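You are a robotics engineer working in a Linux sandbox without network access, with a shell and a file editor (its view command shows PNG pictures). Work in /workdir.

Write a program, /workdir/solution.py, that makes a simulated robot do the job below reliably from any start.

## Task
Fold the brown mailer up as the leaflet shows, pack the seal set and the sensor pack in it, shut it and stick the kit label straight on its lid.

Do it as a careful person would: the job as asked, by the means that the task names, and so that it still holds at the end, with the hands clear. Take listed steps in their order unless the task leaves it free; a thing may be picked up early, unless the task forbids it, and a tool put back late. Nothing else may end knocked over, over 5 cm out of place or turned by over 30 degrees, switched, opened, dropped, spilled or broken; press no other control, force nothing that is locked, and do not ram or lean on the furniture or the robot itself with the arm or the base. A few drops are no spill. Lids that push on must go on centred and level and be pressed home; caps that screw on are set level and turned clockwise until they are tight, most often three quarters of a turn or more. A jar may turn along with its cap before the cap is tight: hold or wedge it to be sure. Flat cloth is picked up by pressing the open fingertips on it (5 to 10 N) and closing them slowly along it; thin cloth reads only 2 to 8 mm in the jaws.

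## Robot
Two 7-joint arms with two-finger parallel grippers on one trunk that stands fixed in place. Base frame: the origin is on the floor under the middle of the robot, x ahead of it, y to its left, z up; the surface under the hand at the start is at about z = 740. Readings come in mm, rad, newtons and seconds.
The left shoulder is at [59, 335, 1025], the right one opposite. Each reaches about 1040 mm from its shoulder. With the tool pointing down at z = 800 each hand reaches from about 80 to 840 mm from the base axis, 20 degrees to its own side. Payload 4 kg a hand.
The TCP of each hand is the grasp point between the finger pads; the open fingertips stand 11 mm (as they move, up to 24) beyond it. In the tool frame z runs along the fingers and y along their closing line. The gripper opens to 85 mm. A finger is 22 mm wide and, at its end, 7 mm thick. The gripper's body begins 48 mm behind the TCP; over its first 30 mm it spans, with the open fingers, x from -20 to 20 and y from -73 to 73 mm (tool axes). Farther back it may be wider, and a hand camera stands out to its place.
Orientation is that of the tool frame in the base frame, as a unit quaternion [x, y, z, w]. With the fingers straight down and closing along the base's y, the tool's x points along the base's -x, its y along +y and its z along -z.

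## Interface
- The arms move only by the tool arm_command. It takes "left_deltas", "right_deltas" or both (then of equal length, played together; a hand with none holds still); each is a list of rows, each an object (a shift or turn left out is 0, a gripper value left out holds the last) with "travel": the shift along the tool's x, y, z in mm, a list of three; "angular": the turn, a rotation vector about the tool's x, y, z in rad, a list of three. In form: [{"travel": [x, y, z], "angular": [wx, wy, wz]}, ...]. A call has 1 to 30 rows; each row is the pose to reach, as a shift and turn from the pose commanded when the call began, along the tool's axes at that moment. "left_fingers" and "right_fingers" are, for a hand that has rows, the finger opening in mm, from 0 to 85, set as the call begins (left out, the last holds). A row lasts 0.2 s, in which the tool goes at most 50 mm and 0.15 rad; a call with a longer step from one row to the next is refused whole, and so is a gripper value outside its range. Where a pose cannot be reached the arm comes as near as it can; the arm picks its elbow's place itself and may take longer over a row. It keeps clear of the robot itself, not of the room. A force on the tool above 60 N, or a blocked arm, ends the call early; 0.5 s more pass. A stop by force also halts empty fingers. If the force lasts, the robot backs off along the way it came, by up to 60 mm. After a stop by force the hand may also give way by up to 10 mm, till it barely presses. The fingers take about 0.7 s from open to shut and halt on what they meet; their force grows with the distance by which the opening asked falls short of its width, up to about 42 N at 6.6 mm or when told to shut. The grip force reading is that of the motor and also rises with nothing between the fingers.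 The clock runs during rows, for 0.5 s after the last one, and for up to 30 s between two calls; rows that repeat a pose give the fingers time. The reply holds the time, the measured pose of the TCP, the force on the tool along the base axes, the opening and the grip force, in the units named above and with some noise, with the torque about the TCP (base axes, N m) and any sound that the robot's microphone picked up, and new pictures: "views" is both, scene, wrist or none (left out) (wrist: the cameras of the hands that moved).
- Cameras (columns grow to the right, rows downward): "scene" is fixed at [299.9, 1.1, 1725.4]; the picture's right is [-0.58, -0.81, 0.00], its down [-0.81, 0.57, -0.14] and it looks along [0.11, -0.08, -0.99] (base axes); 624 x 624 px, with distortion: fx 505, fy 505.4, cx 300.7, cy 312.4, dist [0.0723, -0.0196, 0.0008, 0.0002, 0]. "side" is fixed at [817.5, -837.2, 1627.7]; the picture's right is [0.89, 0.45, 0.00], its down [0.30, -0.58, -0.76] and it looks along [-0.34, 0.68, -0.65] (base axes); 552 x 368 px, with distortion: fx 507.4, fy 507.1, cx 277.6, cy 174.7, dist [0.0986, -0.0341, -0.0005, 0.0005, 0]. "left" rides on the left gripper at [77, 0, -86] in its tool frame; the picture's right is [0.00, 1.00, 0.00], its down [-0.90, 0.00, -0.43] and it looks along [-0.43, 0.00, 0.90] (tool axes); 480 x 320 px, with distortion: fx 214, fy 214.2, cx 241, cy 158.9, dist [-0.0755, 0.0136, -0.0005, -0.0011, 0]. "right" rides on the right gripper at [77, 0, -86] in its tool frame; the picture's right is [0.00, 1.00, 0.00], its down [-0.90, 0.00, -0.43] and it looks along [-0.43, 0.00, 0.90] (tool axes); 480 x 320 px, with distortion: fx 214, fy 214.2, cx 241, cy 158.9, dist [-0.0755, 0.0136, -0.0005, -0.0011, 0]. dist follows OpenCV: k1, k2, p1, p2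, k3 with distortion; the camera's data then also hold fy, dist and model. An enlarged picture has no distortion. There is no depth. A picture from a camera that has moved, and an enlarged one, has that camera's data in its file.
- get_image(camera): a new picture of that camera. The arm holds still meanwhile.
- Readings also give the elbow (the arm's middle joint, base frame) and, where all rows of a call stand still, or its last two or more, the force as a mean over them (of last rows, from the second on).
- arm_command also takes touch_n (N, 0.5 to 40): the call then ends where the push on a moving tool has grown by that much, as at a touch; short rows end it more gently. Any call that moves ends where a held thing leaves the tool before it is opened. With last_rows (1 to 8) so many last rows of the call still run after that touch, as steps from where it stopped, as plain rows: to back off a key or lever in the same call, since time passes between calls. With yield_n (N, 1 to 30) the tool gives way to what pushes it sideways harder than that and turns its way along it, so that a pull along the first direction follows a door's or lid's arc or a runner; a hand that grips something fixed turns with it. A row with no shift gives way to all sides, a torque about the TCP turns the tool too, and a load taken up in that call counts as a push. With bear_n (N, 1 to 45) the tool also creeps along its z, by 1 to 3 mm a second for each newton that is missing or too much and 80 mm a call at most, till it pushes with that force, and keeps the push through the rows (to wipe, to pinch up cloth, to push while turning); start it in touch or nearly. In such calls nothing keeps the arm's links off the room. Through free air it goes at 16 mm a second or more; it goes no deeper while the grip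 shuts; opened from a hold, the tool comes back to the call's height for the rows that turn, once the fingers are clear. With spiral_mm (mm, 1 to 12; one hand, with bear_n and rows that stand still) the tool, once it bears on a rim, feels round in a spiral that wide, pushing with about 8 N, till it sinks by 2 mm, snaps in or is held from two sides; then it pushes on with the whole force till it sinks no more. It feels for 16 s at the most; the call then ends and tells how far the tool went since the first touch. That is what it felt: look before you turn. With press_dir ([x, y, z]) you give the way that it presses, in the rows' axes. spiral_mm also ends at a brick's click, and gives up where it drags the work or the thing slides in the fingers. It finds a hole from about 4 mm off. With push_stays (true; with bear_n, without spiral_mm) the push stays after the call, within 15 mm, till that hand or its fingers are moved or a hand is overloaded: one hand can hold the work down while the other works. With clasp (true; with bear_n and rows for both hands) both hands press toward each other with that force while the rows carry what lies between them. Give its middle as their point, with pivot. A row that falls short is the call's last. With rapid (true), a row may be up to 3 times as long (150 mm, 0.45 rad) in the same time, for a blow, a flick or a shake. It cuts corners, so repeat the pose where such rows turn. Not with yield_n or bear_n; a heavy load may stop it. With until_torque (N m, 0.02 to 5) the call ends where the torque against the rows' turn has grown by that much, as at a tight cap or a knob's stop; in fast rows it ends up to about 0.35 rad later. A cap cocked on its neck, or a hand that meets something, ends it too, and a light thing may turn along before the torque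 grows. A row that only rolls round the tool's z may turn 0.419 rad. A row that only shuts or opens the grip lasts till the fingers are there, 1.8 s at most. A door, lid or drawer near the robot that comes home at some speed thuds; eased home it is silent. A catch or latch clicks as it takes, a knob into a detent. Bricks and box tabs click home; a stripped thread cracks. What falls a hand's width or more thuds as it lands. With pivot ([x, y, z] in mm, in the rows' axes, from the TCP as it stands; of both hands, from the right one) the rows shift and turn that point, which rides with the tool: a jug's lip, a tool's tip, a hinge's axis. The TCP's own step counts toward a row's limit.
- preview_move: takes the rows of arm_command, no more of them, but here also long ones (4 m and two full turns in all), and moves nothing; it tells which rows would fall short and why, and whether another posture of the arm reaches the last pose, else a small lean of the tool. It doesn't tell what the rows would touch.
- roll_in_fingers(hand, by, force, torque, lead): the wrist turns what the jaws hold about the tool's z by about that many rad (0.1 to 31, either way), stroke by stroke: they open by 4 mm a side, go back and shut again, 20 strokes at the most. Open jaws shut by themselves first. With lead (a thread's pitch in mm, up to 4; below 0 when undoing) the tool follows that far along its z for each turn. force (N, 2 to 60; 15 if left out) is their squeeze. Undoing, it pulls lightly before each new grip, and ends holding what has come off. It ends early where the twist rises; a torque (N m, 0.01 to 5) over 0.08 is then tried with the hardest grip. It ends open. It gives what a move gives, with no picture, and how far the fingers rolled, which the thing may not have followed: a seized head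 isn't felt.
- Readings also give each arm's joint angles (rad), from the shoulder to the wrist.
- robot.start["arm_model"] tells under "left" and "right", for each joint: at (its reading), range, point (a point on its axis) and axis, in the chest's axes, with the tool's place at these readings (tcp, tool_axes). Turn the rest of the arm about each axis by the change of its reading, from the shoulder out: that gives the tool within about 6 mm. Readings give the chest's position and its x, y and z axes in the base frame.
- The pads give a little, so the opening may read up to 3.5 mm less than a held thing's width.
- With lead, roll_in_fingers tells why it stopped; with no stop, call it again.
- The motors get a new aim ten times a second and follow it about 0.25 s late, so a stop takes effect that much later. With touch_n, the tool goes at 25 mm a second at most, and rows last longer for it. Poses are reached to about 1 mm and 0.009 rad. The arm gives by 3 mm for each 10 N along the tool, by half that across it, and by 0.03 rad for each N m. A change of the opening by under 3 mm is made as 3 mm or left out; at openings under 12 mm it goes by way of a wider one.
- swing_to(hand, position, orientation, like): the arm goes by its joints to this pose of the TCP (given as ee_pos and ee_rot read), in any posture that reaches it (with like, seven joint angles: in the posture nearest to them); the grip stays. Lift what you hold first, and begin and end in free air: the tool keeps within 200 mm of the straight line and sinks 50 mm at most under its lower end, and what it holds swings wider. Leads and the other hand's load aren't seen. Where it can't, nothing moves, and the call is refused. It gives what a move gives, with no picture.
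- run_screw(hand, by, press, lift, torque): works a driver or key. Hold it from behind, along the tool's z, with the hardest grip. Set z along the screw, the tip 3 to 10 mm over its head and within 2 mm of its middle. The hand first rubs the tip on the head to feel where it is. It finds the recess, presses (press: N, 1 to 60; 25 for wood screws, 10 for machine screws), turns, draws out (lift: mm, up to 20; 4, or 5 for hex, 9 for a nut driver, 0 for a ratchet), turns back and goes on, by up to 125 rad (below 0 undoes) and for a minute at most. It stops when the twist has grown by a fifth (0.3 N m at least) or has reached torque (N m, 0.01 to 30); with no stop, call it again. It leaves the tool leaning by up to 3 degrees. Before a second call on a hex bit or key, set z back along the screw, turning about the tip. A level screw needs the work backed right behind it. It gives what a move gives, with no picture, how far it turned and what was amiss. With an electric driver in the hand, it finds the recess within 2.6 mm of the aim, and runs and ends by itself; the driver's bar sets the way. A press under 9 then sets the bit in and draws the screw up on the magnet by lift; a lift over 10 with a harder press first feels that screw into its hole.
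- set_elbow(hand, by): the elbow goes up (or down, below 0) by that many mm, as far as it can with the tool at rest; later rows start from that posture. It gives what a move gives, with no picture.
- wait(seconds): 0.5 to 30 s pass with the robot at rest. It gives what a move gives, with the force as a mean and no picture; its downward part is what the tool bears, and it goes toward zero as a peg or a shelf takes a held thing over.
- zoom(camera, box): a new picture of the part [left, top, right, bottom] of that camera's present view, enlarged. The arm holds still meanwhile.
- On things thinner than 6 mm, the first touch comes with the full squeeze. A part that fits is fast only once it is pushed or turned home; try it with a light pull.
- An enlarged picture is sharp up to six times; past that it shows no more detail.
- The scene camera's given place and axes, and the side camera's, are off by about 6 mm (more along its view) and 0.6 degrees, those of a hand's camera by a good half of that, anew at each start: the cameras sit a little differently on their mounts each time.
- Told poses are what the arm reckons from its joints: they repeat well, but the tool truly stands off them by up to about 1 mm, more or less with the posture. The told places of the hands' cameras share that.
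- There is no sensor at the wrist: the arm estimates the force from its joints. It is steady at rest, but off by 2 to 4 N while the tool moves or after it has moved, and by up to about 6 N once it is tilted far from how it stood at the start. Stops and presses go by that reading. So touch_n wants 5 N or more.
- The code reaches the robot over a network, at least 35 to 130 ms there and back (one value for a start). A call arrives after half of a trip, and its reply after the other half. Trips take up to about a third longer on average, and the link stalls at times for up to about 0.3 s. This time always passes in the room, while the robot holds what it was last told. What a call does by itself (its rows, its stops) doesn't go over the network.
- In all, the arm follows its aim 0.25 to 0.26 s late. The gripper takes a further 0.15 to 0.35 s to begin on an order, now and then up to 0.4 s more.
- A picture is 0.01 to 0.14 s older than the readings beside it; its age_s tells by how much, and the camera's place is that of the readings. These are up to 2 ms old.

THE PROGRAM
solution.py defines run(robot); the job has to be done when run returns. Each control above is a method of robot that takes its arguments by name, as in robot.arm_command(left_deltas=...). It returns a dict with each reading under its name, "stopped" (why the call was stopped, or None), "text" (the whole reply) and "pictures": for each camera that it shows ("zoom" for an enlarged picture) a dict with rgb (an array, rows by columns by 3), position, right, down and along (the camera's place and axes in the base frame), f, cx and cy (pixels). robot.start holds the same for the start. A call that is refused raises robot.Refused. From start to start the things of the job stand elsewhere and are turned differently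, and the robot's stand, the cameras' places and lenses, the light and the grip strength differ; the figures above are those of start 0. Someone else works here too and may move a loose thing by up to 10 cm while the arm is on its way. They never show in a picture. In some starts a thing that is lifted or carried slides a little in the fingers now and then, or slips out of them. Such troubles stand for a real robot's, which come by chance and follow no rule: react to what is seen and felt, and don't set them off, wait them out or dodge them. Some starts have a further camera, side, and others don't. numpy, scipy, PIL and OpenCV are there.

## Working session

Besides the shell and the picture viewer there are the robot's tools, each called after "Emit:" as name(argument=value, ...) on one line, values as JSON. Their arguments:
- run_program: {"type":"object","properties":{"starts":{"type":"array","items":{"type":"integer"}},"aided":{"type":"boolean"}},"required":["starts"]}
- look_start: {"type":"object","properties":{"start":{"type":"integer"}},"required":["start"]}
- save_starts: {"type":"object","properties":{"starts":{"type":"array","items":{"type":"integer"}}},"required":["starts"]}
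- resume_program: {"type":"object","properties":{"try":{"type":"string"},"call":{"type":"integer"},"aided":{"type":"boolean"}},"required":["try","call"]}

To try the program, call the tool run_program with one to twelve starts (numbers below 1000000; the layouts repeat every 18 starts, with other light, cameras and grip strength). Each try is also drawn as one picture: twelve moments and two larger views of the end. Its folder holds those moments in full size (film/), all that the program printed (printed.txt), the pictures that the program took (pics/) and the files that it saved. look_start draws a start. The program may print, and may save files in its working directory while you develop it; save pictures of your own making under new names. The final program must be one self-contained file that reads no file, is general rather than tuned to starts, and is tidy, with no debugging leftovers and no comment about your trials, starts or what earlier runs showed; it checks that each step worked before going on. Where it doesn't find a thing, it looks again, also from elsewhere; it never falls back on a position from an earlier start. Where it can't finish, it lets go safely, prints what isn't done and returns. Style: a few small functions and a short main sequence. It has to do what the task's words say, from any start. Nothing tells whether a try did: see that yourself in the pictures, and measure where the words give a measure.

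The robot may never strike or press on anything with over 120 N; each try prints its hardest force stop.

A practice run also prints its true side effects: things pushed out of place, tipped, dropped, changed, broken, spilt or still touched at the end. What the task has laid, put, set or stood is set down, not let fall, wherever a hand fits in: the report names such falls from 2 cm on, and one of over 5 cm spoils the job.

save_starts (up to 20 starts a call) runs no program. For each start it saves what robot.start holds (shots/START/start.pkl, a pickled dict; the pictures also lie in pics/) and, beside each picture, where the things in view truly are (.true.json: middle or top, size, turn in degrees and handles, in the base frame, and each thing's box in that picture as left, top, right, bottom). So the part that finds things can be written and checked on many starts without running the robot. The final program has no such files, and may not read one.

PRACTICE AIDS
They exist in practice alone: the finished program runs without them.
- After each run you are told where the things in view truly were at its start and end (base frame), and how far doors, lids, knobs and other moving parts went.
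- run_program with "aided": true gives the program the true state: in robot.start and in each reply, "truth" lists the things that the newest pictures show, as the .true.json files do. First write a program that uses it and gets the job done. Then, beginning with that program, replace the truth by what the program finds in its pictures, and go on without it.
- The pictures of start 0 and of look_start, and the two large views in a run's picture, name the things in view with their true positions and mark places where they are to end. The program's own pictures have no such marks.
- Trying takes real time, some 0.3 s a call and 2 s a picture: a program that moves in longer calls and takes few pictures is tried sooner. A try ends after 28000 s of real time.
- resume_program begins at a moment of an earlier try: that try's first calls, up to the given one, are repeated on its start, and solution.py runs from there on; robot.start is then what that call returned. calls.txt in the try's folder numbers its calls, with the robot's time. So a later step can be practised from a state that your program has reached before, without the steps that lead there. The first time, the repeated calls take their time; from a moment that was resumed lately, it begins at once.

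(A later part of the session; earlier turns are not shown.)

```bash
cd /workdir/dev; cat p/c_view.py p/d_arms.py
```

```text
# ---------------------------------------------------------------- seeing

def ramp(value, zero, one):
    return np.clip((value - zero) / (one - zero), 0, 1)


def sort_colours(rgb):
    """How much each pixel looks like each kind of surface, judged against the table's green."""
    red, green, blue = cv2.split(np.log(cv2.GaussianBlur(rgb.astype(np.float32), (0, 0), 0.7) + 3))
    table = (red - green < -0.12) & (blue - green < 0.05) & (green > 3.7)
    if not table.any():
        raise Failed("the table is not in view")
    warm, cool, light = (tone - np.median(tone[table]) for tone in (red - green, blue - green, green))
    blue, yellow, pale = ramp(cool - warm, 0.15, 0.45), ramp(cool, -0.35, -0.6), ramp(light, 0.15, 0.3)
    return {"table": ramp(warm, 0.22, 0.1) * ramp(abs(cool), 0.25, 0.12) * ramp(light, -0.75, -0.5),
            "card": ramp(warm - cool, 0.27, 0.45) * ramp(cool, -0.6, -0.42) * ramp(light, -1.6, -1.3) * ramp(light, 0.4, 0.25),
            "white": ramp(warm, 0.08, 0.16) * ramp(warm - cool, 0.45, 0.3) * ramp(light, 0.1, 0.35),
            "pack": np.max([blue, yellow, pale * ramp(warm, 0.08, 0.16)], 0), "blue": blue, "yellow": yellow}


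class View:
    """A picture laid out flat, as seen from above, on a level square of this radius about a point."""

    def __init__(self, picture, eye, axes, centre, radius, cell):
        self.eye, self.axes, self.level, self.cell = eye, axes, centre[2], cell
        ticks = np.arange(-radius, radius, cell)
        self.corner = centre[:2] - radius
        grid = centre + np.dstack([*np.meshgrid(ticks, ticks), np.zeros((len(ticks),) * 2)])
        rays = ((grid - eye) @ axes).reshape(-1, 3)
        x, y = rays[:, :2].T / np.maximum(rays[:, 2], 1)
        k1, k2, p1, p2, k3 = picture.get("dist", np.zeros(5))
        r2 = np.minimum(x * x + y * y, 3)
        bend = 1 + r2 * (k1 + r2 * (k2 + r2 * k3))
        column = picture["cx"] + picture["f"] * (x * bend + 2 * p1 * x * y + p2 * (r2 + 2 * x * x))
        row = picture["cy"] + picture.get("fy", picture["f"]) * (y * bend + 2 * p2 * x * y + p1 * (r2 + 2 * y * y))
        maps = [m.reshape(grid.shape[:2]).astype(np.float32) for m in (column, row)]
        self.seen = {kind: cv2.remap(share, *maps, cv2.INTER_LINEAR)
                     for kind, share in sort_colours(picture["rgb"]).items()}
        self.shown = cv2.remap(np.ones(picture["rgb"].shape[:2], np.float32), *maps, cv2.INTER_LINEAR)

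    def contrast(self, kind):
        """Positive on that kind of surface, negative on what it may lie on and zero on the rest."""
        return self.seen[kind] - self.seen["table"] - (kind != "card") * self.seen["card"]

    def outlines(self, frame, bodies):
        """The outline of each convex body in the view, in x and y."""
        for body in bodies:
            rays = frame.world(body) - self.eye
            flat = self.eye[:2] + rays[:, :2] * (self.level - self.eye[2]) / rays[:, 2:]
            yield flat[cv2.convexHull(flat.astype(np.float32), returnPoints=False)[:, 0]]

    def paint(self, frame, bodies):
        mask = np.zeros_like(self.seen["table"])
        for outline in self.outlines(frame, bodies):
            cv2.fillConvexPoly(mask, np.int32((outline - self.corner) / self.cell * 16), 1, shift=4)
        return mask

    def cover(self, frame, bodies, margin):
        return distance_transform_edt(self.paint(frame, bodies) == 0) * self.cell <= margin

    def share(self, kind, frame, bodies):
        """The part of a thing's outline, as far as it is in view, that is filled with that kind of surface."""
        mask = self.paint(frame, bodies) * self.shown
        return (self.seen[kind] * mask).sum() / max(mask.sum(), 1)

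    def search(self, kind, mark, bodies, yaws):
        """Where in the view, close to its mark's colour, a thing stands out best from a rim round it."""
        middle = self.corner + len(self.seen["table"]) * self.cell / 2
        shrink = lambda image: cv2.resize(image, None, fx=1 / 2, fy=1 / 2, interpolation=cv2.INTER_AREA)
        near = distance_transform_edt(self.seen[mark] < 0.5) * self.cell < 30
        contrast, best = shrink(near * (self.contrast(kind) + (kind != mark) * self.seen[mark])), (-np.inf, None)
        for yaw in yaws:
            inside = self.paint(Frame(*middle, yaw), bodies)
            wider = cv2.dilate(inside, cv2.getStructuringElement(cv2.MORPH_ELLIPSE, (int(10 / self.cell) * 2 + 1,) * 2))
            pattern = shrink(2 * inside - wider)
            x, y, width, height = cv2.boundingRect(np.uint8(pattern != 0))
            _, score, _, at = cv2.minMaxLoc(cv2.matchTemplate(contrast, pattern[y:y + height, x:x + width], cv2.TM_CCORR))
            if score > best[0]:
                best = score, Frame(*(middle + (vec(*at) - (x, y)) * 2 * self.cell), yaw)
        return best[1]

    def edges(self, kind, frame, bodies, within):
        """Points near a thing's outline at which its surface borders on the background."""
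        contrast, near = self.contrast(kind), np.ones((int(3 / self.cell) * 2 + 3,) * 2)
        inside = np.uint8(contrast > 0.05)
        border = (inside > cv2.erode(inside, np.ones((2, 2)))) | (inside < cv2.dilate(inside, np.ones((2, 2))))
        border &= (cv2.dilate(contrast, near) > 0.6) & (cv2.erode(contrast, near) < -0.6)
        points = self.corner + (np.argwhere(border)[:, ::-1] - 0.5) * self.cell
        points = points[::len(points) // 600 + 1]
        return points[abs(self.gaps(points, frame, bodies)) < within]

    def gaps(self, points, frame, bodies):
        """How far each point lies outside a thing's outline."""
        gaps = []
        for outline in self.outlines(frame, bodies):
            normals = (np.roll(outline, -1, 0) - outline) @ [[0, -1], [1, 0]]
            normals /= np.linalg.norm(normals, axis=1, keepdims=True) + 1e-9
            gaps.append((points @ normals.T - (outline * normals).sum(1)).max(1))
        return np.min(gaps, 0)


def solve(misses, spreads):
    """The small changes, each about as wide as its spread, that best explain the misses (mm)."""
    changes = np.zeros(len(spreads))
    for tolerance in (4, 1):
        def residuals(trial):
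            miss = misses(trial * spreads) / tolerance
            return np.r_[0.5 * np.sign(miss) * np.sqrt(np.log1p(miss ** 2)), trial]
        changes = least_squares(residuals, changes, ftol=1e-4, max_nfev=12).x
    return changes * spreads


def fit(views, kind, frame, shape, count=0):
    """Lays a thing's outline on the edges seen. shape gives its bodies for count changes of angle."""
    edges = [view.edges(kind, frame, shape(np.zeros(count)), 10) for view in views]

    def misses(changes):
        moved, bodies = frame.shifted(changes[:3] * (1, 1, 0), changes[2]), shape(changes[3:])
        return np.concatenate([view.gaps(points, moved, bodies) for view, points in zip(views, edges)])
    changes = solve(misses, np.r_[10, 10, 5, [5] * count])
    return frame.shifted(changes[:3] * (1, 1, 0), changes[2]), changes[3:]


class Eyes:
    """Takes pictures, knowing how each camera sits off its given place."""

    def __init__(self, robot):
        self.robot = robot
        self.errors = {camera: np.zeros(6) for camera in ("scene", *NAME.values())}

    def mount(self, picture, error):
        axes = np.array([picture[axis] for axis in ("right", "down", "along")]).T
        return picture["position"] + axes @ error[:3], axes @ Rotation.from_rotvec(error[3:6]).as_matrix()

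    def take(self, camera, centre=None, radius=None):
        """A picture; the scene camera's is enlarged if a part of the table is named."""
        if camera != "scene" or centre is None:
            return dict(self.robot.get_image(camera=camera)["pictures"][camera], camera=camera)
        whole = self.robot.start["pictures"]["scene"]
        eye, axes = self.mount(whole, self.errors[camera])
        right, down, along = (centre - eye) @ axes
        corners = (vec(right, down) + [[-radius], [radius]]) * whole["f"] / along + (whole["cx"], whole["cy"])
        box = np.clip(corners, 0, whole["rgb"].shape[1::-1]).astype(int).ravel().tolist()
        if min(box[2] - box[0], box[3] - box[1]) < 20:
            return self.take(camera)
        return dict(self.robot.zoom(camera=camera, box=box)["pictures"]["zoom"], camera=camera)

    def lay(self, picture, centre, radius):
        return View(picture, *self.mount(picture, self.errors[picture["camera"]]), centre, radius, radius / 260)

    def look(self, camera, centre, radius):
        return self.lay(self.take(camera, centre, radius), centre, radius)

    def calibrate(self, pictures, box):
        """Learns the cameras' errors from pictures of the flat mailer taken from several sides."""
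        blank, cameras = mailer_shape({}), list(self.errors)
        views = [self.lay(picture, box.world(60 * V), 260) for picture in pictures]
        edges = [view.edges("card", fit([view], "card", box, lambda _: blank)[0], blank, 5) for view in views]

        def misses(changes):
            frame, found = box.shifted(changes[:3] * (1, 1, 0), changes[2]), []
            for picture, view, points in zip(pictures, views, edges):
                error = changes[3:].reshape(3, 7)[cameras.index(picture["camera"])]
                eye, axes = self.mount(picture, error)
                rays = (np.c_[points, [TABLE] * len(points)] - view.eye) @ view.axes @ axes.T
                flat = eye[:2] + rays[:, :2] * (TABLE - eye[2]) / rays[:, 2:]
                found.append(view.gaps(flat, frame, blank) - error[6])
            return np.concatenate(found)
        hand = [2.5] * 3 + [0.004] * 3 + [0.5]
        changes = solve(misses, np.r_[20, 20, 3, 6, 6, 12, [0.008] * 3, 0.5, hand, hand])
        self.errors = dict(zip(cameras, changes[3:].reshape(3, 7)[:, :6]))

    def find(self, thing, pictures, near, radius):
        """Where a pack or the label is, by the picture that shows it best, or None."""
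        found, level = [(0, None)], thing.top * UP
        for picture in pictures:
            place = self.lay(picture, near.world(level), radius).search(thing.kind, thing.mark, thing.bodies, range(-175, 0, 5))
            view = self.lay(picture, place.world(level), 130)
            place = fit([view], thing.kind, place, lambda _: thing.bodies[:2])[0]
            rim = view.cover(place, thing.bodies[:1], 12) & ~view.cover(place, thing.bodies, 4)
            table, card, spilt = (view.seen[kind][rim].mean() for kind in ("table", "card", thing.kind))
            filled, marked = (view.share(kind, place, thing.bodies) for kind in (thing.kind, thing.mark))
            if filled > thing.fill and marked > 0.03 and spilt < thing.spill and table + card > 0.5:
                x, y = (view.edges(thing.kind, place, thing.bodies[:1], 2.5) - place.origin[:2]).T
                found.append((len(np.unique(np.degrees(np.arctan2(y, x)) // 10)) / 36, place))
        outline_seen, place = max(found, key=lambda one: one[0])
        return place if outline_seen > 0.3 else None


class Mailer:
    """What is known of the mailer: its frame and the angles of its creases."""

    def __init__(self, eyes, frame):
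        self.eyes, self.frame, self.folds = eyes, frame, {}

    def expect(self, angle, *creases):
        self.folds.update(dict.fromkeys(creases, angle))

    def scan(self, views, crease):
        """The angle of a crease at which the outline covers most card and least table."""
        def score(angle):
            bodies = mailer_shape({**self.folds, crease: angle})
            covered = sum((view.paint(self.frame, bodies) * view.contrast("card")).sum() for view in views)
            return covered - 3 * abs(angle - self.folds.get(crease, 0))
        self.folds[crease] = max(range(0 if PANELS[crease][0] == "base" else -40, 125, 5), key=score)

    def look(self, *doubtful, hands=(), held=False):
        """Finds the mailer anew, and the angles of the doubtful creases. Returns its frame.
        A mailer that is held can't have gone far and isn't searched for."""
        for _ in range(3):
            before, centre = self.frame, self.frame.world(45 * V)
            pictures = [self.eyes.take(camera, centre, 260) for camera in ["scene"] + [NAME[side] for side in hands]]
            wide, views = self.eyes.lay(pictures[0], centre, 390), [self.eyes.lay(one, centre, 260) for one in pictures]
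            for _ in range(1 + bool(doubtful)):
                if not held:
                    self.frame = wide.search("card", "card", mailer_shape(self.folds), before.yaw + steps(-45, 45, 3))
                for crease in doubtful:
                    self.scan(views, crease)
            if self.frame.distance(before) < 40:
                break
        loose = sorted({*doubtful} | {"front", "back", "lid"} & {*self.folds})
        refolded = lambda by: {**self.folds, **{crease: self.folds[crease] + b for crease, b in zip(loose, by)}}
        self.frame, by = fit(views, "card", self.frame, lambda by: mailer_shape(refolded(by)), len(loose))
        self.folds = refolded(by)
        return self.frame


# ---------------------------------------------------------------- moving

class Arms:
    """Moves both hands through absolute poses, each a position and the tool's axes."""

    def __init__(self, robot):
        self.robot, self.reply, self.clicked = robot, robot.start, False
        self.aim = {side: self.pose(side) for side in NAME}

    def read(self, side, what):
        return np.array(self.reply[f"{NAME[side]}_{what}"], float)

    def pose(self, side):
        return self.read(side, "ee_pos"), Rotation.from_quat(self.read(side, "ee_rot")).as_matrix()

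    def tip(self, side, finger=None):
        """The middle of the fingertips, or the inner tip edge of the finger in that direction."""
        position, axes = self.pose(side)
        opening = max(float(self.read(side, "grip_width")), 0)
        across = 0 if finger is None else np.sign(axes[:, 1] @ finger) * opening / 2
        return position + axes @ vec(0, across, finger_reach(opening))

    def rows(self, side, poses, step):
        rows, (p0, r0) = [], self.aim[side]
        for p, r in poses if isinstance(poses, list) else [poses]:
            swing = Rotation.from_matrix(r0.T @ r).as_rotvec()
            count = int(np.ceil(max(np.linalg.norm(p - p0) / step, np.linalg.norm(swing) / 0.13, 1e-6)))
            for share in np.arange(1, count + 1) / count:
                rows.append((p0 + share * (p - p0), r0 @ Rotation.from_rotvec(share * swing).as_matrix()))
            p0, r0 = p, r
        return rows

    def deltas(self, side, rows):
        p0, r0 = self.aim[side]
        return [{"travel": (r0.T @ (p - p0)).tolist(), "angular": Rotation.from_matrix(r0.T @ r).as_rotvec().tolist()}
                for p, r in rows]

    def move(self, paths, step=35, fingers=None, carrying=False, **options):
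        """Plays {side: pose or list of poses}, with fingers as {side: opening}. False if it ended
        early. Unless it is carrying something, card that slips from the jaws doesn't end it."""
        rows = {side: self.rows(side, poses, step) for side, poses in paths.items()}
        count = max(map(len, rows.values()))
        rows = {side: path + path[-1:] * (count - len(path)) for side, path in rows.items()}
        call = {NAME[side] + "_deltas": self.deltas(side, path[:30]) for side, path in rows.items()}
        call.update({NAME[side] + "_fingers": float(opening) for side, opening in (fingers or {}).items()})
        self.reply = self.robot.arm_command(**call, **options)
        self.clicked |= "click" in self.reply["text"]
        short = self.reply["stopped"] or "out of reach" in self.reply["text"]
        for side, path in rows.items():
            self.aim[side] = self.pose(side) if short or "bear_n" in options else path[:30][-1]
        if self.reply["stopped"]:
            self.aim = {side: self.pose(side) for side in NAME}
            if re.search("passed its limit|blocked", self.reply["text"]):
                raise Bumped("a hand ran into something")
        slipped = re.search(r"in row (\d+).*held thing left", self.reply["text"])
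        if slipped and not carrying:
            done = min(int(slipped[1]), count - 1)
        elif short or count <= 30:
            return not short
        else:
            done = 30
        return self.move({side: path[done:] for side, path in rows.items()}, step, None, carrying, **options)

    def grip(self, side, opening, rows=5):
        """Sets the jaws with the hand at rest; returns the width that they come to."""
        self.move({side: [self.aim[side]] * rows}, fingers={side: opening})
        return float(self.read(side, "grip_width"))

    def bear(self, side, force):
        """Presses straight down and stays so."""
        down = self.aim[side][1].T @ -UP
        self.move({side: [self.aim[side]] * 8}, bear_n=force, push_stays=True, press_dir=down.tolist())

    def rise(self, by, *sides):
        self.move({side: (self.aim[side][0] + by * UP, self.aim[side][1]) for side in sides})

    def swing(self, side, pose):
        """Goes to a pose in the posture that leaves the wrist most room."""
        self.reply = self.robot.swing_to(hand=NAME[side], position=pose[0].tolist(), like=[0, 0.4, 0, 1.7, 0, 1.1, 0],
                                         orientation=Rotation.from_matrix(pose[1]).as_quat().tolist())
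        self.aim[side] = self.pose(side) if self.reply["stopped"] else pose

    def relax(self, poses, **options):
        """Shifts the hands as they are turned, then swings them. A wrist that has got bent
        the wrong way is straightened first."""
        self.move({side: (pose[0], self.aim[side][1]) for side, pose in poses.items()}, **options)
        for side, pose in poses.items():
            try:
                self.swing(side, pose)
            except self.robot.Refused:
                straight = MIDDLE.pose(vec(side * 330, 130, 380), attitude(side, 0, 0, -55))
                self.move({side: straight})
                self.swing(side, straight)
                self.swing(side, pose)


def spare_reach(side, pose):
    """How far the wrist is, for a pose, from being too near to its shoulder or too far."""
    distance = np.linalg.norm(pose[0] - 310 * pose[1][:, 2] - (59, -335 * side, 1025))
    return min(distance - 250, 730 - distance)


def park(arms, box, *sides):
    """Takes hands, or both, out of the way beside the mailer, where their cameras see it."""
    arms.relax({side: box.pose(vec(side * 260, 0, 200), attitude(side, 0, 20)) for side in sides or NAME})


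def get_ready(arms):
    """Both hands high beside the work, with their cameras looking back at it."""
    arms.relax({side: MIDDLE.pose(vec(side * 290, -30, 290), attitude(side)) for side in NAME}, fingers={LEFT: 0, RIGHT: 0})


def let_go(arms):
    """Opens both hands and lifts them clear."""
    for side in NAME:
        arms.grip(side, min(float(arms.read(side, "grip_width")) + 25, 85))
    arms.rise(130, LEFT, RIGHT)


def insist(what, step, arms, *arguments):
    """Repeats a step until it tells that it has worked."""
    for _ in range(5):
        try:
            if step(arms, *arguments):
                return
        except Bumped:
            let_go(arms)
            get_ready(arms)
    raise Failed(f"could not {what}")
```

```bash
cd /workdir/dev; cat p/e_room.py p/f_walls.py
```

```text
# ---------------------------------------------------------------- making room

def find_blank(eyes, picture):
    view, blank = eyes.lay(picture, MIDDLE.origin, 650), mailer_shape({})
    box = fit([view], "card", view.search("card", "card", blank, range(0, 360, 5)), lambda _: blank)[0]
    return box if view.share("card", box, blank) > 0.4 and view.share("table", box, blank) < 0.1 else None


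def survey(arms, eyes):
    """Looks from three places, calibrates the cameras and returns the mailer and the pictures."""
    for _ in range(3):
        pictures = []
        for u, heading in ((170, 90), (250, 45), (330, 0)):
            arms.move({side: MIDDLE.pose(vec(side * u, -30, 250), attitude(side, heading)) for side in NAME})
            arms.move(arms.aim)
            pictures += [eyes.take(camera) for camera in eyes.errors]
        first, box = find_blank(eyes, pictures[0]), find_blank(eyes, pictures[-3])
        if box and (first is None or first.distance(box) < 4):
            close = [picture for picture in pictures if picture["camera"] != "scene"]
            eyes.calibrate(close + [eyes.take("scene", box.world(60 * V), 260)], box)
            return Mailer(eyes, box), pictures
    raise Failed("could not find the mailer")


def look_around(arms, eyes, thing, side):
    """Finds a thing wherever it is, looking from one place after another."""
    for u, v in ((330, -30), (450, 80), (450, -130), (200, 60)):
        arms.move({side: [MIDDLE.pose(vec(side * u, v, 280), attitude(side, 30))] * 2})
        place = eyes.find(thing, [eyes.take("scene"), eyes.take(NAME[side])], MIDDLE, 650)
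        if place:
            return place
    raise Failed(f"could not find the {thing.name}")


class Table:
    """A map of what is not free table. The mailer and the packs, which will be moved, are left out."""

    def __init__(self, eyes, pictures, movable, label):
        views = [eyes.lay(picture, MIDDLE.origin, 650) for picture in pictures]
        self.view = views[0]
        self.view.eye = MIDDLE.world(1e6 * UP)
        free = np.max([view.seen["table"] for view in views] + [self.view.cover(*one, 15) for one in movable], 0)
        self.taken = cv2.morphologyEx(np.float32(free < 0.5), cv2.MORPH_OPEN, np.ones((5, 5)))
        self.take(label, [DISPENSER])

    def take(self, frame, bodies, margin=0):
        self.taken = np.maximum(self.taken, self.view.cover(frame, bodies, margin))

    def room(self, x_best, y_best, x_least, *areas):
        """The nearest place, square to the robot, at which these areas lie on free table."""
        needed = self.view.paint(MIDDLE, [slab([(u, v) for u in area[:2] for v in area[2:]], 0, 0) for area in areas])
        blocked = cv2.filter2D(self.taken, -1, needed) * self.view.cell ** 2
        x, y = (first + index * self.view.cell for first, index in zip(self.view.corner, np.indices(needed.shape)[::-1]))
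        best = np.argmin(blocked / 4 + np.hypot(x - x_best, y - y_best) + 4 * np.maximum(x_least - x, 0))
        return Frame(x.flat[best], y.flat[best])


# Where the mailer is to lie for each part of the job: the x and y that suit the arms best, the least x,
# and the areas (from u to u, from v to v) that the card covers or the hands sweep low over.
FLAT = (-225, 225, -62, 62), (-140, 140, -62, 200), (-85, 85, 0, 272)
PLACES = {"turn": (405, 100, 330, (-160, 160, -170, 290), (-230, 230, -100, 220)),
          "front": (405, 100, 330, *FLAT, (-140, 140, -145, 0)),
          "back": (405, 100, 310, *FLAT, (-85, 85, 0, 302), (0, 300, -50, 50)),
          "ears": (405, 100, 385, (-230, 330, -62, 190)),
          "box": (455, 0, 440, (-225, 175, -62, 110)),
          "lid": (435, 100, 425, (-150, 285, -62, 187))}


def drag(arms, mailer, goal):
    """Slides the mailer to a place with the fingertips of both hands, stroke by stroke."""
    pivot, spread = (0 * V, 160) if mailer.folds else (45 * V, 88)
    tools = {side: attitude(side, 0, 8) for side in NAME}
    for _ in range(14):
        box = mailer.look()
        by = wrap(goal.yaw - box.yaw)
        if box.distance(goal) < 9 and abs(by) < 3:
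            return True
        by, shift = np.clip(1.3 * by, -60, 60), 1.25 * (goal.world(pivot) - box.world(pivot))
        heading = box.yaw + by / 2 if mailer.folds else -90

        def hand(side, share, z):
            frame = Frame(*(box.world(pivot) + min(1.5 * share, 1) * shift)[:2], heading + by * (share - 0.5))
            return frame.pose(vec(side * spread, 0, z + lowest(tools[side])), tools[side])

        def follow(*moments, **options):
            return arms.move({side: [hand(side, *moment) for moment in moments] for side in NAME}, **options)
        follow((0, 130), (0, 30), fingers={LEFT: 0, RIGHT: 0})
        if mailer.look().distance(box) < 15:
            stroke = [(share, -2) for share in steps(0, 1, 0.08)]
            if follow((0, 10), (0, 5), (0, 1), *stroke, (1, 1), (1, 5), step=12):
                mailer.frame = Frame(*(box.world(pivot) + 0.7 * shift)[:2], box.yaw + 0.7 * by).shifted(-pivot)
        arms.rise(120, LEFT, RIGHT)
        park(arms, Frame(440, np.clip(mailer.frame.y, -60, 130)))
    raise Failed("could not bring the mailer to its place")


def hand_side(place):
    """Of a pack's two frames, the one that suits the left wrist."""
    return Frame(place.x, place.y, wrap(place.yaw + 60, 180) - 60)


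def over_pack(place, pack, z, lean):
    return place.pose(z * UP, attitude(LEFT, 0, 0, lean), pack.width)


def close_in(arms, eyes, pack, place, lean, opening):
    """Brings the left hand over a pack, following it if it has moved. Returns where it lies, or None."""
    for _ in range(3):
        aim = hand_side(place)
        arms.move({LEFT: [over_pack(aim, pack, z, lean) for z in (150, 80, 80)]}, fingers={LEFT: opening})
        place = eyes.find(pack, [eyes.take("left")], aim, 150)
        if place and place.distance(aim) < 25 and abs(wrap(place.yaw - aim.yaw, 180)) < 15:
            return Frame(place.x, place.y, aim.yaw + wrap(place.yaw - aim.yaw, 180))
        arms.rise(70, LEFT)
        if place is None:
            break
    return None


def pick(arms, eyes, pack, place, lean, depth, play=25):
    """Grips a pack across its width with the left hand, with the fingertips at this height.
    Returns where it lay, or None if it wasn't caught."""
    place = close_in(arms, eyes, pack, place, lean, pack.width + play)
    if place is None:
        return None
    at = lambda z: over_pack(place, pack, z, lean)
    arms.move({LEFT: [at(80), at(32)]}, step=20)
    if arms.move({LEFT: at(depth)}, step=5, touch_n=12) and abs(arms.grip(LEFT, pack.width - 5, 6) - pack.width + 1) < 3:
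        return place
    arms.grip(LEFT, pack.width + play)
    arms.move({LEFT: at(150)})
    return None


def set_aside(arms, eyes, pack, spot):
    """Tells whether a pack lies square at a spot beside the work; if not, carries it there, low over the table."""
    place = hand_side(look_around(arms, eyes, pack, LEFT))
    if place.distance(spot) < 25 and abs(wrap(place.yaw - spot.yaw, 180)) < 15:
        return True
    reach = lambda frame, lean: spare_reach(LEFT, over_pack(frame, pack, 10, lean))
    lean = max((0, -12, 12, -24, 24), key=lambda lean: min(reach(place, lean), reach(spot, lean), 60))
    depth = 4 + 11 * abs(sin(lean))
    place = pick(arms, eyes, pack, place, lean, depth)
    if place:
        way = [over_pack(frame, pack, depth + z, lean) for frame, z in ((place, 36), (spot, 36), (spot, 12))]
        if arms.move({LEFT: way}, step=22, carrying=True):
            arms.move({LEFT: over_pack(spot, pack, depth, lean)}, step=5, carrying=True, touch_n=12)
        arms.grip(LEFT, pack.width + 20, 4)
        arms.rise(130, LEFT)
    return False


def make_room(arms, eyes):
    """Plans where to work and moves the packs out of the way. Returns the mailer and the places."""
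    mailer, pictures = survey(arms, eyes)
    find = lambda thing, side: eyes.find(thing, pictures[-6:], MIDDLE, 650) or look_around(arms, eyes, thing, side)
    packs = {pack: find(pack, LEFT) for pack in (SEAL_SET, SENSOR_PACK)}
    box, blank, label = mailer.look(), mailer_shape({}), find(LABEL, RIGHT)
    table = Table(eyes, pictures, [(box, blank)] + [(packs[pack], pack.bodies) for pack in packs], label)
    places = {name: table.room(*needs) for name, needs in PLACES.items()}
    if abs(wrap(box.yaw + 90)) < 50:
        places["turn"] = places["front"]
    for place in (box, *places.values()):
        table.take(place, [slab(rectangle(215, 260, -110), 0, 0)], 10)
    for pack, other in ((SEAL_SET, SENSOR_PACK), (SENSOR_PACK, SEAL_SET)):
        spare = table.taken
        table.take(packs[other], other.bodies)
        packs[pack] = table.room(540, 380, 510, (-70, 70, -60, 60))
        table.taken = spare
        insist(f"set the {pack.name} aside", set_aside, arms, eyes, pack, packs[pack])
    return mailer, dict(places, label=label)


# ---------------------------------------------------------------- folding the walls

FRONT, BACK = -1, 1
END = {FRONT: "front", BACK: "back"}


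def hold_down(arms, mailer, side, point, tool, opening=0):
    """Pins the mailer to the table with one hand."""
    at = lambda z: mailer.frame.pose(point + (z + lowest(tool, opening)) * UP, tool, opening)
    arms.move({side: [at(110), at(30)]}, fingers={side: opening})
    mailer.look()
    arms.move({side: [at(30), at(CARD + 0.5)]}, step=10)
    arms.bear(side, 30)


def hold_side(arms, mailer, side):
    hold_down(arms, mailer, side, side * 168 * U, attitude(side, 90, 16), 75)


def withdraw(arms, mailer, *sides):
    arms.rise(110, *sides)
    park(arms, mailer.frame, *sides)


def lift_edge(arms, box, side, tool, opening, edge, outward, length, bite, angle):
    """Bites into a flat panel's edge with one fingertip and swings it up about its crease."""
    at = lambda point: box.pose(point, tool, opening, outward)
    edge = edge + (7 * abs(tool[2, 1]) - 2) * UP
    arms.move({side: [at(edge + 10 * outward + 70 * UP), at(edge + 10 * outward + 5 * UP)]}, fingers={side: opening})
    arms.move({side: [at(edge + 9 * outward), at(edge - bite * outward)]}, step=3)
    felt = (box.local(arms.tip(side, box.axes @ outward)) - edge) @ outward
    hinge = edge + (felt - length) * outward
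    clear = arc(hinge, outward, length + 22, angle - 8)
    angles = np.r_[steps(0, 400 / length, 100 / length), steps(600 / length, angle, 4)]
    arms.move({side: [at(arc(hinge, outward, length - 0.75 * bite, a)) for a in angles]})
    arms.move({side: [at(clear), at(clear + 25 * UP)]})


def fold_front(arms, mailer, place):
    """Folds the front wall far over, so that it springs back upright."""
    drag(arms, mailer, place)
    hold_down(arms, mailer, LEFT, vec(5, 24, 0), attitude(LEFT, 0, 25, 10))
    if mailer.folds.get("front", 0) < 15:
        arms.move({RIGHT: mailer.frame.pose(vec(70, -100, 110), attitude(RIGHT, 90))})
        lift_edge(arms, mailer.frame, RIGHT, attitude(RIGHT, 90, 0, -8), 44, vec(30, -107.6, 0), -V, 56, 15, 72)
        mailer.expect(33, "front")
    box, hinge = mailer.look(), vec(50, -51.5, CARD / 2)
    at = lambda point, lean=-8: box.pose(point, attitude(RIGHT, 90, 10, lean))
    over = [at(arc(hinge, -V, np.interp(a, (20, 90), (48, 44)), a), np.interp(a, (70, 150), (-8, -25))) for a in steps(20, 170, 7)]
    arms.move({RIGHT: [at(vec(50, -124, 85)), at(vec(50, -122, 9))]}, fingers={RIGHT: 0})
    arms.move({RIGHT: [at(vec(50, -108, 9))] + over}, step=8)
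    arms.move({RIGHT: over[:4:-2] + [at(vec(50, -95, 100))]})
    withdraw(arms, mailer, LEFT, RIGHT)
    mailer.expect(82, "front")
    mailer.expect(-35, "left front ear", "right front ear")
    mailer.look("front", hands=NAME)
    return mailer.folds["front"] > 65


def lift_back(arms, mailer):
    """Lifts the back wall, with the lid and the tuck, a little way by the tuck's edge."""
    box = mailer.frame
    arms.move({LEFT: box.pose(vec(-40, 180, 130), attitude(LEFT, 90))}, fingers={LEFT: 60})
    lift_edge(arms, box, LEFT, attitude(LEFT, 90, 0, 6), 60, vec(20, 258, 0), V, 206.5, 10, 90)
    arms.move({LEFT: box.pose(vec(-200, 130, 220), attitude(LEFT, 90, 15))})
    mailer.look("back", hands=[LEFT])
    return mailer.folds["back"] > 15


def push_back_over(arms, box):
    def at(angle, radius):
        point = arc(vec(20, 48.5, CARD / 2), V, radius, angle) + np.interp(angle, (100, 150), (10, 0)) * V
        return box.pose(point, attitude(LEFT, 90, 0, np.interp(angle, (35, 95), (0, 25))))
    over = [at(a, np.interp(a, (95, 105, 115, 130), (186, 150, 100, 58))) for a in steps(15, 174, 3)]
    arms.move({LEFT: [at(60, 240), at(35, 235), at(15, 222)]}, fingers={LEFT: 0})
    arms.move({LEFT: over + over[-1:] * 2}, step=15)
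    arms.move({LEFT: over[:14:-2] + [at(65, 240), box.pose(vec(-190, 110, 220), attitude(LEFT, 45, 25))]})


def fold_back(arms, mailer, place):
    """Folds the back wall far over, so that it springs back upright."""
    drag(arms, mailer, place)
    hold_side(arms, mailer, RIGHT)
    if mailer.folds.get("back", 0) > 15 or any(lift_back(arms, mailer) for _ in range(3)):
        push_back_over(arms, mailer.frame)
        mailer.expect(86, "back")
        mailer.expect(10, "lid")
        mailer.expect(-25, "left back ear", "right back ear")
    withdraw(arms, mailer, RIGHT)
    park(arms, mailer.frame, LEFT)
    mailer.look("back", hands=NAME)
    return mailer.folds["back"] > 70


def fold_ear(arms, box, side, end):
    """Sweeps an ear inward and presses it to its wall, so that it springs back square."""
    def at(u, inside, z=14):
        out = 50 if end == BACK else np.interp(u, (62, 112), (50, 35))
        back = np.interp(inside, (-50, 0), (8, 0)) if end == BACK else np.interp(inside, (-20, 30), (15, 0))
        return box.pose(vec(side * u, end * (51.5 - inside), z), attitude(side, 0, out, back))
    press = lambda inside, lean: box.pose(vec(side * 60, end * (51.5 - inside), 14), attitude(side, 0, 50, -end * lean))
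    arms.move({side: [at(180, -60, 120), at(145, -60, 46), at(112, -60)]}, fingers={side: 0})
    arms.move({side: [at(112, 0), at(108, 26), at(85, 32), at(62, 32), press(22, 10), press(13, 15)]}, step=10)
    arms.move({side: [press(24, 8), at(62, 34), at(62, 52 + 6 * end, 20), at(135, 52 + 6 * end, 80), at(180, 52, 120)]})


def fold_ears(arms, mailer, place, side):
    drag(arms, mailer, place)
    hold_side(arms, mailer, -side)
    ears = [f"{NAME[side]} {name} ear" for name in END.values()]
    for end, ear in zip(END, ears):
        if mailer.folds[ear] < 60:
            fold_ear(arms, mailer.look(), side, end)
            mailer.expect(87, ear)
    withdraw(arms, mailer, LEFT, RIGHT)
    mailer.look(*ears, hands=NAME)
    return min(mailer.folds[ear] for ear in ears) >= 60


def square_walls(arms, mailer, place):
    """Pushes the front and back walls, which folding the ears has bent outward, upright again."""
    drag(arms, mailer, place)
    hold_side(arms, mailer, RIGHT)
    for end, angle in ((BACK, 82), (FRONT, 90)):
        box, wall = mailer.look(), 65 + 42 / np.tan(np.radians(angle))
        at = lambda u, gap, z: box.pose(vec(-u, end * (wall + gap), z), attitude(LEFT, 0, 48, 10))
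        way_in = [at(175, 45, 110), at(135, 45, 60), at(70, 45, 42)]
        arms.move({LEFT: way_in}, fingers={LEFT: 0})
        arms.move({LEFT: at(70, 0, 42)}, step=8)
        arms.move({LEFT: way_in[::-1]})
    withdraw(arms, mailer, LEFT, RIGHT)
    mailer.look("front", "back", hands=NAME)
    return min(mailer.folds["front"], mailer.folds["back"]) > 72


# ---------------------------------------------------------------- rolling the sides

def grip_front(arms, mailer, place, side):
    """Takes the mailer by its front wall, slides it to a place and holds it there."""
    tool = attitude(side, 90, 20)
    at = lambda frame, u, z: frame.pose(vec(side * u, -51.5, z), tool)
    box = mailer.look()
    arms.move({side: [box.pose(vec(side * 150, -80, 130), tool), at(box, 65, 100)]}, fingers={side: 50})
    box = mailer.look()
    arms.move({side: [at(box, 65, 100), at(box, 48, 70), at(box, 34, 30)]}, step=15)
    arms.grip(side, 0.5, 6)
    arms.move({side: [at(place, 34, 30)] + [at(place, 34, 26)] * 2}, step=12)
    mailer.frame = place


def free_front(arms, box, side):
    tool = attitude(side, 90, 20)
    arms.move({side: [(arms.aim[side][0] + 3 * UP, arms.aim[side][1])] * 4}, fingers={side: 30})
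    arms.move({side: [box.pose(vec(side * 50, -55, 75), tool), box.pose(vec(side * 150, -80, 130), tool)]})
    park(arms, box, side)


def bring(arms, mailer, place):
    """Returns the frame of the open mailer, after sliding it to its place if it isn't there."""
    box = mailer.look()
    if box.distance(place) > 25 or abs(wrap(box.yaw - place.yaw)) > 8:
        side = RIGHT if box.y + place.y > 0 else LEFT
        grip_front(arms, mailer, place, side)
        free_front(arms, place, side)
        mailer.look()
    return mailer.frame


def beside(box, side, s, z, opening, finger, out, back):
    """Puts the outer finger (1) or the inner one (-1) at s outside the side wall's crease."""
    point = vec(side * (88 + s), -18, z + CARD / 2)
    return box.pose(point, attitude(side, 0, out, back), opening, finger * side * U)


def curl_side(arms, mailer, side):
    """Lifts a flat side by its edge, pinches the inner wall and pulls the outer one upright by it."""
    box, name = mailer.look(held=True), NAME[side]
    at = lambda s, z, opening, out=14, back=0: beside(box, side, s, z, opening, 1, out, back)

    def raised(angle, opening=CARD):
        inner = np.interp(angle, (8, 90), (76, 102))
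        s, z = 61 * cos(angle) + 22 * cos(inner) + 1.5, 61 * sin(angle) + 22 * sin(inner)
        return at(s, z, opening, 90 - inner, -18)
    arms.move({side: box.pose(vec(side * 200, -26, 110), attitude(side, 0, 14))})
    lift_edge(arms, box, side, attitude(side, 0, 8), 44, vec(side * 206.5, -25, 0), side * U, 60, 8, 40)
    arms.move({side: [at(128, 40, 46), at(126, 2, 46)]}, fingers={side: 46})
    arms.move({side: [at(52 + 61.5 * cos(a), max(61.5 * sin(a) - 19, 1.5), 46) for a in steps(15, 75, 5)]}, step=6)
    for opening in (24, 0.5):
        arms.move({side: [raised(8, opening)] * 5}, fingers={side: opening})
    arms.move({side: [raised(a) for a in steps(8, 92, 5)]}, step=8)
    arms.move({side: [raised(80)]}, step=8)
    arms.grip(side, 24, 4)
    arms.move({side: [at(45, 100, 24, 14, -18), at(60, 130, 24, 14, -12)]}, step=15)
    park(arms, box, side)
    mailer.expect(45, f"{name} outer")
    mailer.expect(15, f"{name} top", f"{name} inner")
    mailer.look(f"{name} outer", hands=[side], held=True)
    return mailer.folds[f"{name} outer"] > 25


def over_wall(box, side, v, z, back, opening):
    """Jaws astride a side wall."""
    return box.pose(vec(side * min(84.6, 93 - opening / 2), v, z), attitude(side, 0, 0, back), opening)


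def press_tab(arms, box, side):
    """Squeezes the inner wall to the outer one and presses on their top with the palm, till the tab clicks."""
    at = lambda z, opening=9: {side: [over_wall(box, side, 22, z, -40, opening)] * 3}
    arms.move(at(22))
    arms.grip(side, 8.5)
    with suppress(Bumped):
        for z in (16, 10, 5, *steps(2, -15, 2.5)):
            if not arms.move(at(z)) or arms.clicked or arms.read(side, "force")[2] > 52:
                break
    arms.move(at(22))
    arms.move(at(22, 20), fingers={side: 20})
    return arms.clicked


def lock_side(arms, mailer, side):
    """Tips the inner wall over the ears and locks it."""
    box, arms.clicked = mailer.frame, False
    push = lambda s, z, out=15, opening=47, back=-17: beside(box, side, s, z, opening, -1, out, back)
    arms.move({side: [push(98, 125, back=-5), push(98, 66, back=-5)]}, fingers={side: 47})
    arms.move({side: [push(45, 78, back=-12), push(0, 88), push(-25, 82), push(-38, 68), push(-41, 55), push(-42, 44, 0)]}, step=8)
    for opening, z in ((35, 37), (22, 30)):
        arms.move({side: [push(1.5 - opening, z, 0, opening)] * 4}, fingers={side: opening})
    if arms.read(side, "grip_width") > 32:
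        arms.grip(side, 70)
        arms.rise(90, side)
        return False
    arms.move({side: [over_wall(box, side, -5, 32, -25, 20), over_wall(box, side, 22, 30, -40, 20)]}, step=10)
    locked = any(press_tab(arms, box, side) for _ in range(3))
    arms.move({side: [over_wall(box, side, 10, 75, -30, 9), box.pose(vec(side * 85, 0, 130), attitude(side, 0, 6, -25))]})
    return locked


def lean_lid_back(arms, box, side):
    """Bends the lid back a little, out of the way of the other side and of the packs."""
    at = lambda v: box.pose(vec(side * 60, v, 130), attitude(side, 0, 10, -35))
    arms.move({side: [at(0), at(74), at(74), at(0)]}, fingers={side: 0}, step=12)


def roll_side(arms, mailer, place, side):
    """Rolls a side over the ears and locks it, while the other hand holds the front wall."""
    name = NAME[side]
    grip_front(arms, mailer, place, -side)
    raised = mailer.folds.get(f"{name} outer", 0) > 25 or any(curl_side(arms, mailer, side) for _ in range(3))
    locked = raised and lock_side(arms, mailer, side)
    if locked:
        lean_lid_back(arms, mailer.frame, side)
        mailer.folds.update({f"{name} outer": 90, f"{name} top": 81, f"{name} inner": 98, "front": 90, "back": 89, "lid": 0})
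    park(arms, mailer.frame, side)
    free_front(arms, mailer.frame, -side)
    mailer.look(*[] if locked else [f"{name} outer"], hands=NAME)
    return locked
```

```bash
cd /workdir/dev; cat p/g_pack.py p/h_lid.py
```

```text
# ---------------------------------------------------------------- packing

def inside(box, place):
    return bool(np.all(abs(box.local(place.origin)[:2]) < (80, 50)))


def lies_well(arms, mailer, pack):
    """Whether a pack lies square in the mailer, clear of where the lid's wings will come down."""
    box = mailer.frame
    arms.move({LEFT: [box.pose(vec(0, -35, 150), attitude(LEFT, 0, 0, -28))] * 2})
    place = mailer.eyes.find(pack, [mailer.eyes.take("left")], box, 110)
    park(arms, box, LEFT)
    return place is not None and bool(np.all(abs(box.local(place.world(pack.bodies[0]))[:, :2]) < (63, 53)))


def pack_in(arms, mailer, station, pack, u):
    """Lays a pack in the mailer, u from its middle, with the hand tilted away from the near wall."""
    box, place = bring(arms, mailer, station), look_around(arms, mailer.eyes, pack, LEFT)
    within = inside(box, place)
    place = pick(arms, mailer.eyes, pack, place, -28, 9 + CARD * within, 14 if within else 25)
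    if place is None:
        return False
    tool, tilt = attitude(LEFT, 0, 0, -28), turn(V, -16 * np.sign(u))
    carry = lambda frame, *point: frame.pose(vec(*point), tool, pack.width)
    floor = vec(u, 0, CARD + pack.width / 2 * sin(16))
    put = lambda z, v: mailer.frame.pose(floor + v * V + tilt @ UP * (9 + z), tilt @ tool, pack.width)
    way = [carry(place, 0, 0, 80)] if within else [carry(place, 0, 0, 45), carry(box, -205, 25, 45)]
    if arms.move({LEFT: way}, step=22, carrying=True):
        box = mailer.look()
        way = [] if within else [carry(box, -160, -15, 85), carry(box, -60, -15, 85)]
        if arms.move({LEFT: way + [put(66, -8), put(55, -4)]}, step=22, carrying=True):
            arms.move({LEFT: [put(30, -2), put(0, 2)]}, step=5, carrying=True, touch_n=12)
    arms.grip(LEFT, pack.width + 7, 4)
    position, axes = arms.aim[LEFT]
    arms.move({LEFT: [(position + mailer.frame.axes @ tilt @ by, axes) for by in (vec(0, -5, 25), vec(0, -25, 90))]})
    park(arms, mailer.frame, LEFT)
    mailer.look()
    return lies_well(arms, mailer, pack)


# ---------------------------------------------------------------- shutting the lid

HINGE = vec(0, 51.5, 58.5)
LID = 99.7


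def slope(angle):
    """Toward the front wall and up by an angle."""
    return arc(0, -V, 1, angle)


def corner(tool, toward):
    """From the middle of the shut fingertips to their corner that leads in a direction."""
    return tool @ (np.sign(toward @ tool) * (11, 7, 0))


def astride(box, side, u, up, ahead, opening):
    """Jaws on either side of the raised lid, with the front finger's tip so far ahead of it."""
    point = HINGE + side * u * U + up * slope(85) + ahead * slope(-5)
    return box.pose(point, attitude(side, 90, 58, -5), opening, -V)


def pinch_wing(arms, box, side):
    """Sweeps a wing forward and pinches it flat to the lid, so that it springs back square."""
    at = lambda beyond, up, ahead: astride(box, side, 77 + beyond, up, ahead, 50)
    arms.move({side: [at(85, 100, 25), at(85, 90, -30), at(18, 58, -30)]}, fingers={side: 50})
    arms.move({side: [at(18, 58, 10), at(14, 58, 22), at(0, 58, 28), at(-22, 58, 25)]}, step=10)
    arms.move({side: [astride(box, side, 52, 57, 2, 3)] * 6}, fingers={side: 0.5})


def free_wing(arms, box, side):
    arms.move({side: [astride(box, side, 55, 60, 58, 70)] * 5}, fingers={side: 70})
    arms.move({side: [astride(box, side, 110, 95, 58, 70), astride(box, side, 160, 130, 58, 70)]})


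def bend_tuck(arms, box):
    crease, tool = HINGE + LID * slope(85) + 25 * U, attitude(RIGHT, 0, 45)
    at = lambda a, radius=34: box.pose(crease + radius * slope(85 - a) - corner(tool, slope(-5 - a)), tool)
    arms.move({RIGHT: [box.pose(vec(130, 60, 230), tool), box.pose(vec(100, 80, 215), tool), at(-25)]}, fingers={RIGHT: 0})
    arms.move({RIGHT: [at(a) for a in steps(-25, 120, 10)]}, step=12)
    arms.move({RIGHT: [at(100), at(70, 40), at(45, 50), box.pose(vec(80, 60, 230), tool)]})


def grip_lid(arms, mailer):
    """Takes the raised lid between the left hand's jaws; tells whether it is in them."""
    arms.move({LEFT: astride(mailer.frame, LEFT, 160, 130, 30, 60)}, fingers={LEFT: 60})
    box = mailer.look("lid", hands=[RIGHT])
    ahead = 80 * sin(mailer.folds["back"] + mailer.folds["lid"] - 95)
    way_in = [astride(box, LEFT, u, up, ahead + 30, 60) for u, up in ((160, 130), (42, 80))]
    arms.move({LEFT: way_in}, step=20)
    arms.move({LEFT: [astride(box, LEFT, 42, 80, ahead + 1.5, 3)] * 6}, fingers={LEFT: 0.5})
    if arms.read(LEFT, "grip_width") > 1.5:
        return True
    arms.grip(LEFT, 60)
    arms.move({LEFT: way_in[::-1]})
    return False


def fold_lid(arms, mailer, place):
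    """Slides the mailer to a place by its lid, and folds the lid's wings and tuck forward."""
    if not grip_lid(arms, mailer):
        return False
    arms.move({LEFT: astride(place, LEFT, 42, 80, 1.5, 3)}, step=8)
    arms.move({RIGHT: astride(place, RIGHT, 160, 130, 30, 60)})
    pinch_wing(arms, place, RIGHT)
    arms.grip(LEFT, 50, 4)
    pinch_wing(arms, place, LEFT)
    free_wing(arms, place, RIGHT)
    bend_tuck(arms, place)
    free_wing(arms, place, LEFT)
    park(arms, place)
    mailer.frame = place
    mailer.expect(103, "left wing", "right wing")
    mailer.expect(56, "tuck")
    mailer.look("left wing", "right wing", "tuck", hands=NAME)
    return min(mailer.folds["left wing"], mailer.folds["right wing"]) > 75 and mailer.folds["tuck"] > 42


def shut_lid(arms, mailer, place):
    """The left hand lowers the lid by its hinge while the right steers the tuck in behind the front wall."""
    def clamp(lid, behind=0, above=0):
        lean = 12.3 + 0.93 * lid
        return box.pose(vec(6, 49.5 + 3.8 * sin(lean) + behind, 51 + above), attitude(LEFT, 90, 20, lean), 60, V)

    def tuck(lid, bend, radius, gap=0, lean=-17):
        tool, normal = attitude(RIGHT, 0, 22, lean), slope(lid - bend + 90)
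        point = HINGE + LID * slope(lid) + radius * slope(lid - bend) + (CARD / 2 + gap) * normal
        return box.pose(point - corner(tool, V - UP), tool)
    box = bring(arms, mailer, place)
    arms.move({RIGHT: [box.pose(vec(160, 20, 230), attitude(RIGHT, 30, 25)), tuck(80, 55, 13, 50, 0)],
               LEFT: box.pose(vec(-190, 110, 170), attitude(LEFT, 90, 25, 25))}, fingers={RIGHT: 0, LEFT: 60})
    arms.move({RIGHT: [tuck(a, 55, 13, np.interp(a, (55, 80), (0, 10)), 0) for a in steps(80, 34, 4)]}, step=10)
    arms.move({LEFT: [clamp(36, 50, 50), clamp(36, 25, 10)]})
    arms.move({LEFT: clamp(37)}, step=8)
    arms.move({RIGHT: [tuck(40, 50, 13, 10, 0), tuck(40, 50, 36, 10)]})
    arms.move({RIGHT: [tuck(41, a, np.interp(a, (60, 120), (36, 33))) for a in steps(50, 123, 8)]}, step=8)
    for lid, bend, radius in ((30, 123, 33), (22, 114, 29)):
        arms.move({LEFT: [clamp(lid - 3)] * 2, RIGHT: tuck(lid, bend, radius)}, step=5)
    arms.move({RIGHT: tuck(22, 114, 25, 20)}, step=5)
    for lid in (10, 3, -3):
        arms.move({LEFT: [clamp(lid)] * 2}, step=5)
    arms.move({RIGHT: box.pose(vec(160, -50, 160), attitude(RIGHT, 0, 22)), LEFT: [clamp(5, 8), clamp(5, 20, 100)]})
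    park(arms, box)
    mailer.expect(90, "lid", "tuck")
    mailer.look("lid", hands=NAME)
    return mailer.folds["lid"] > 80
```

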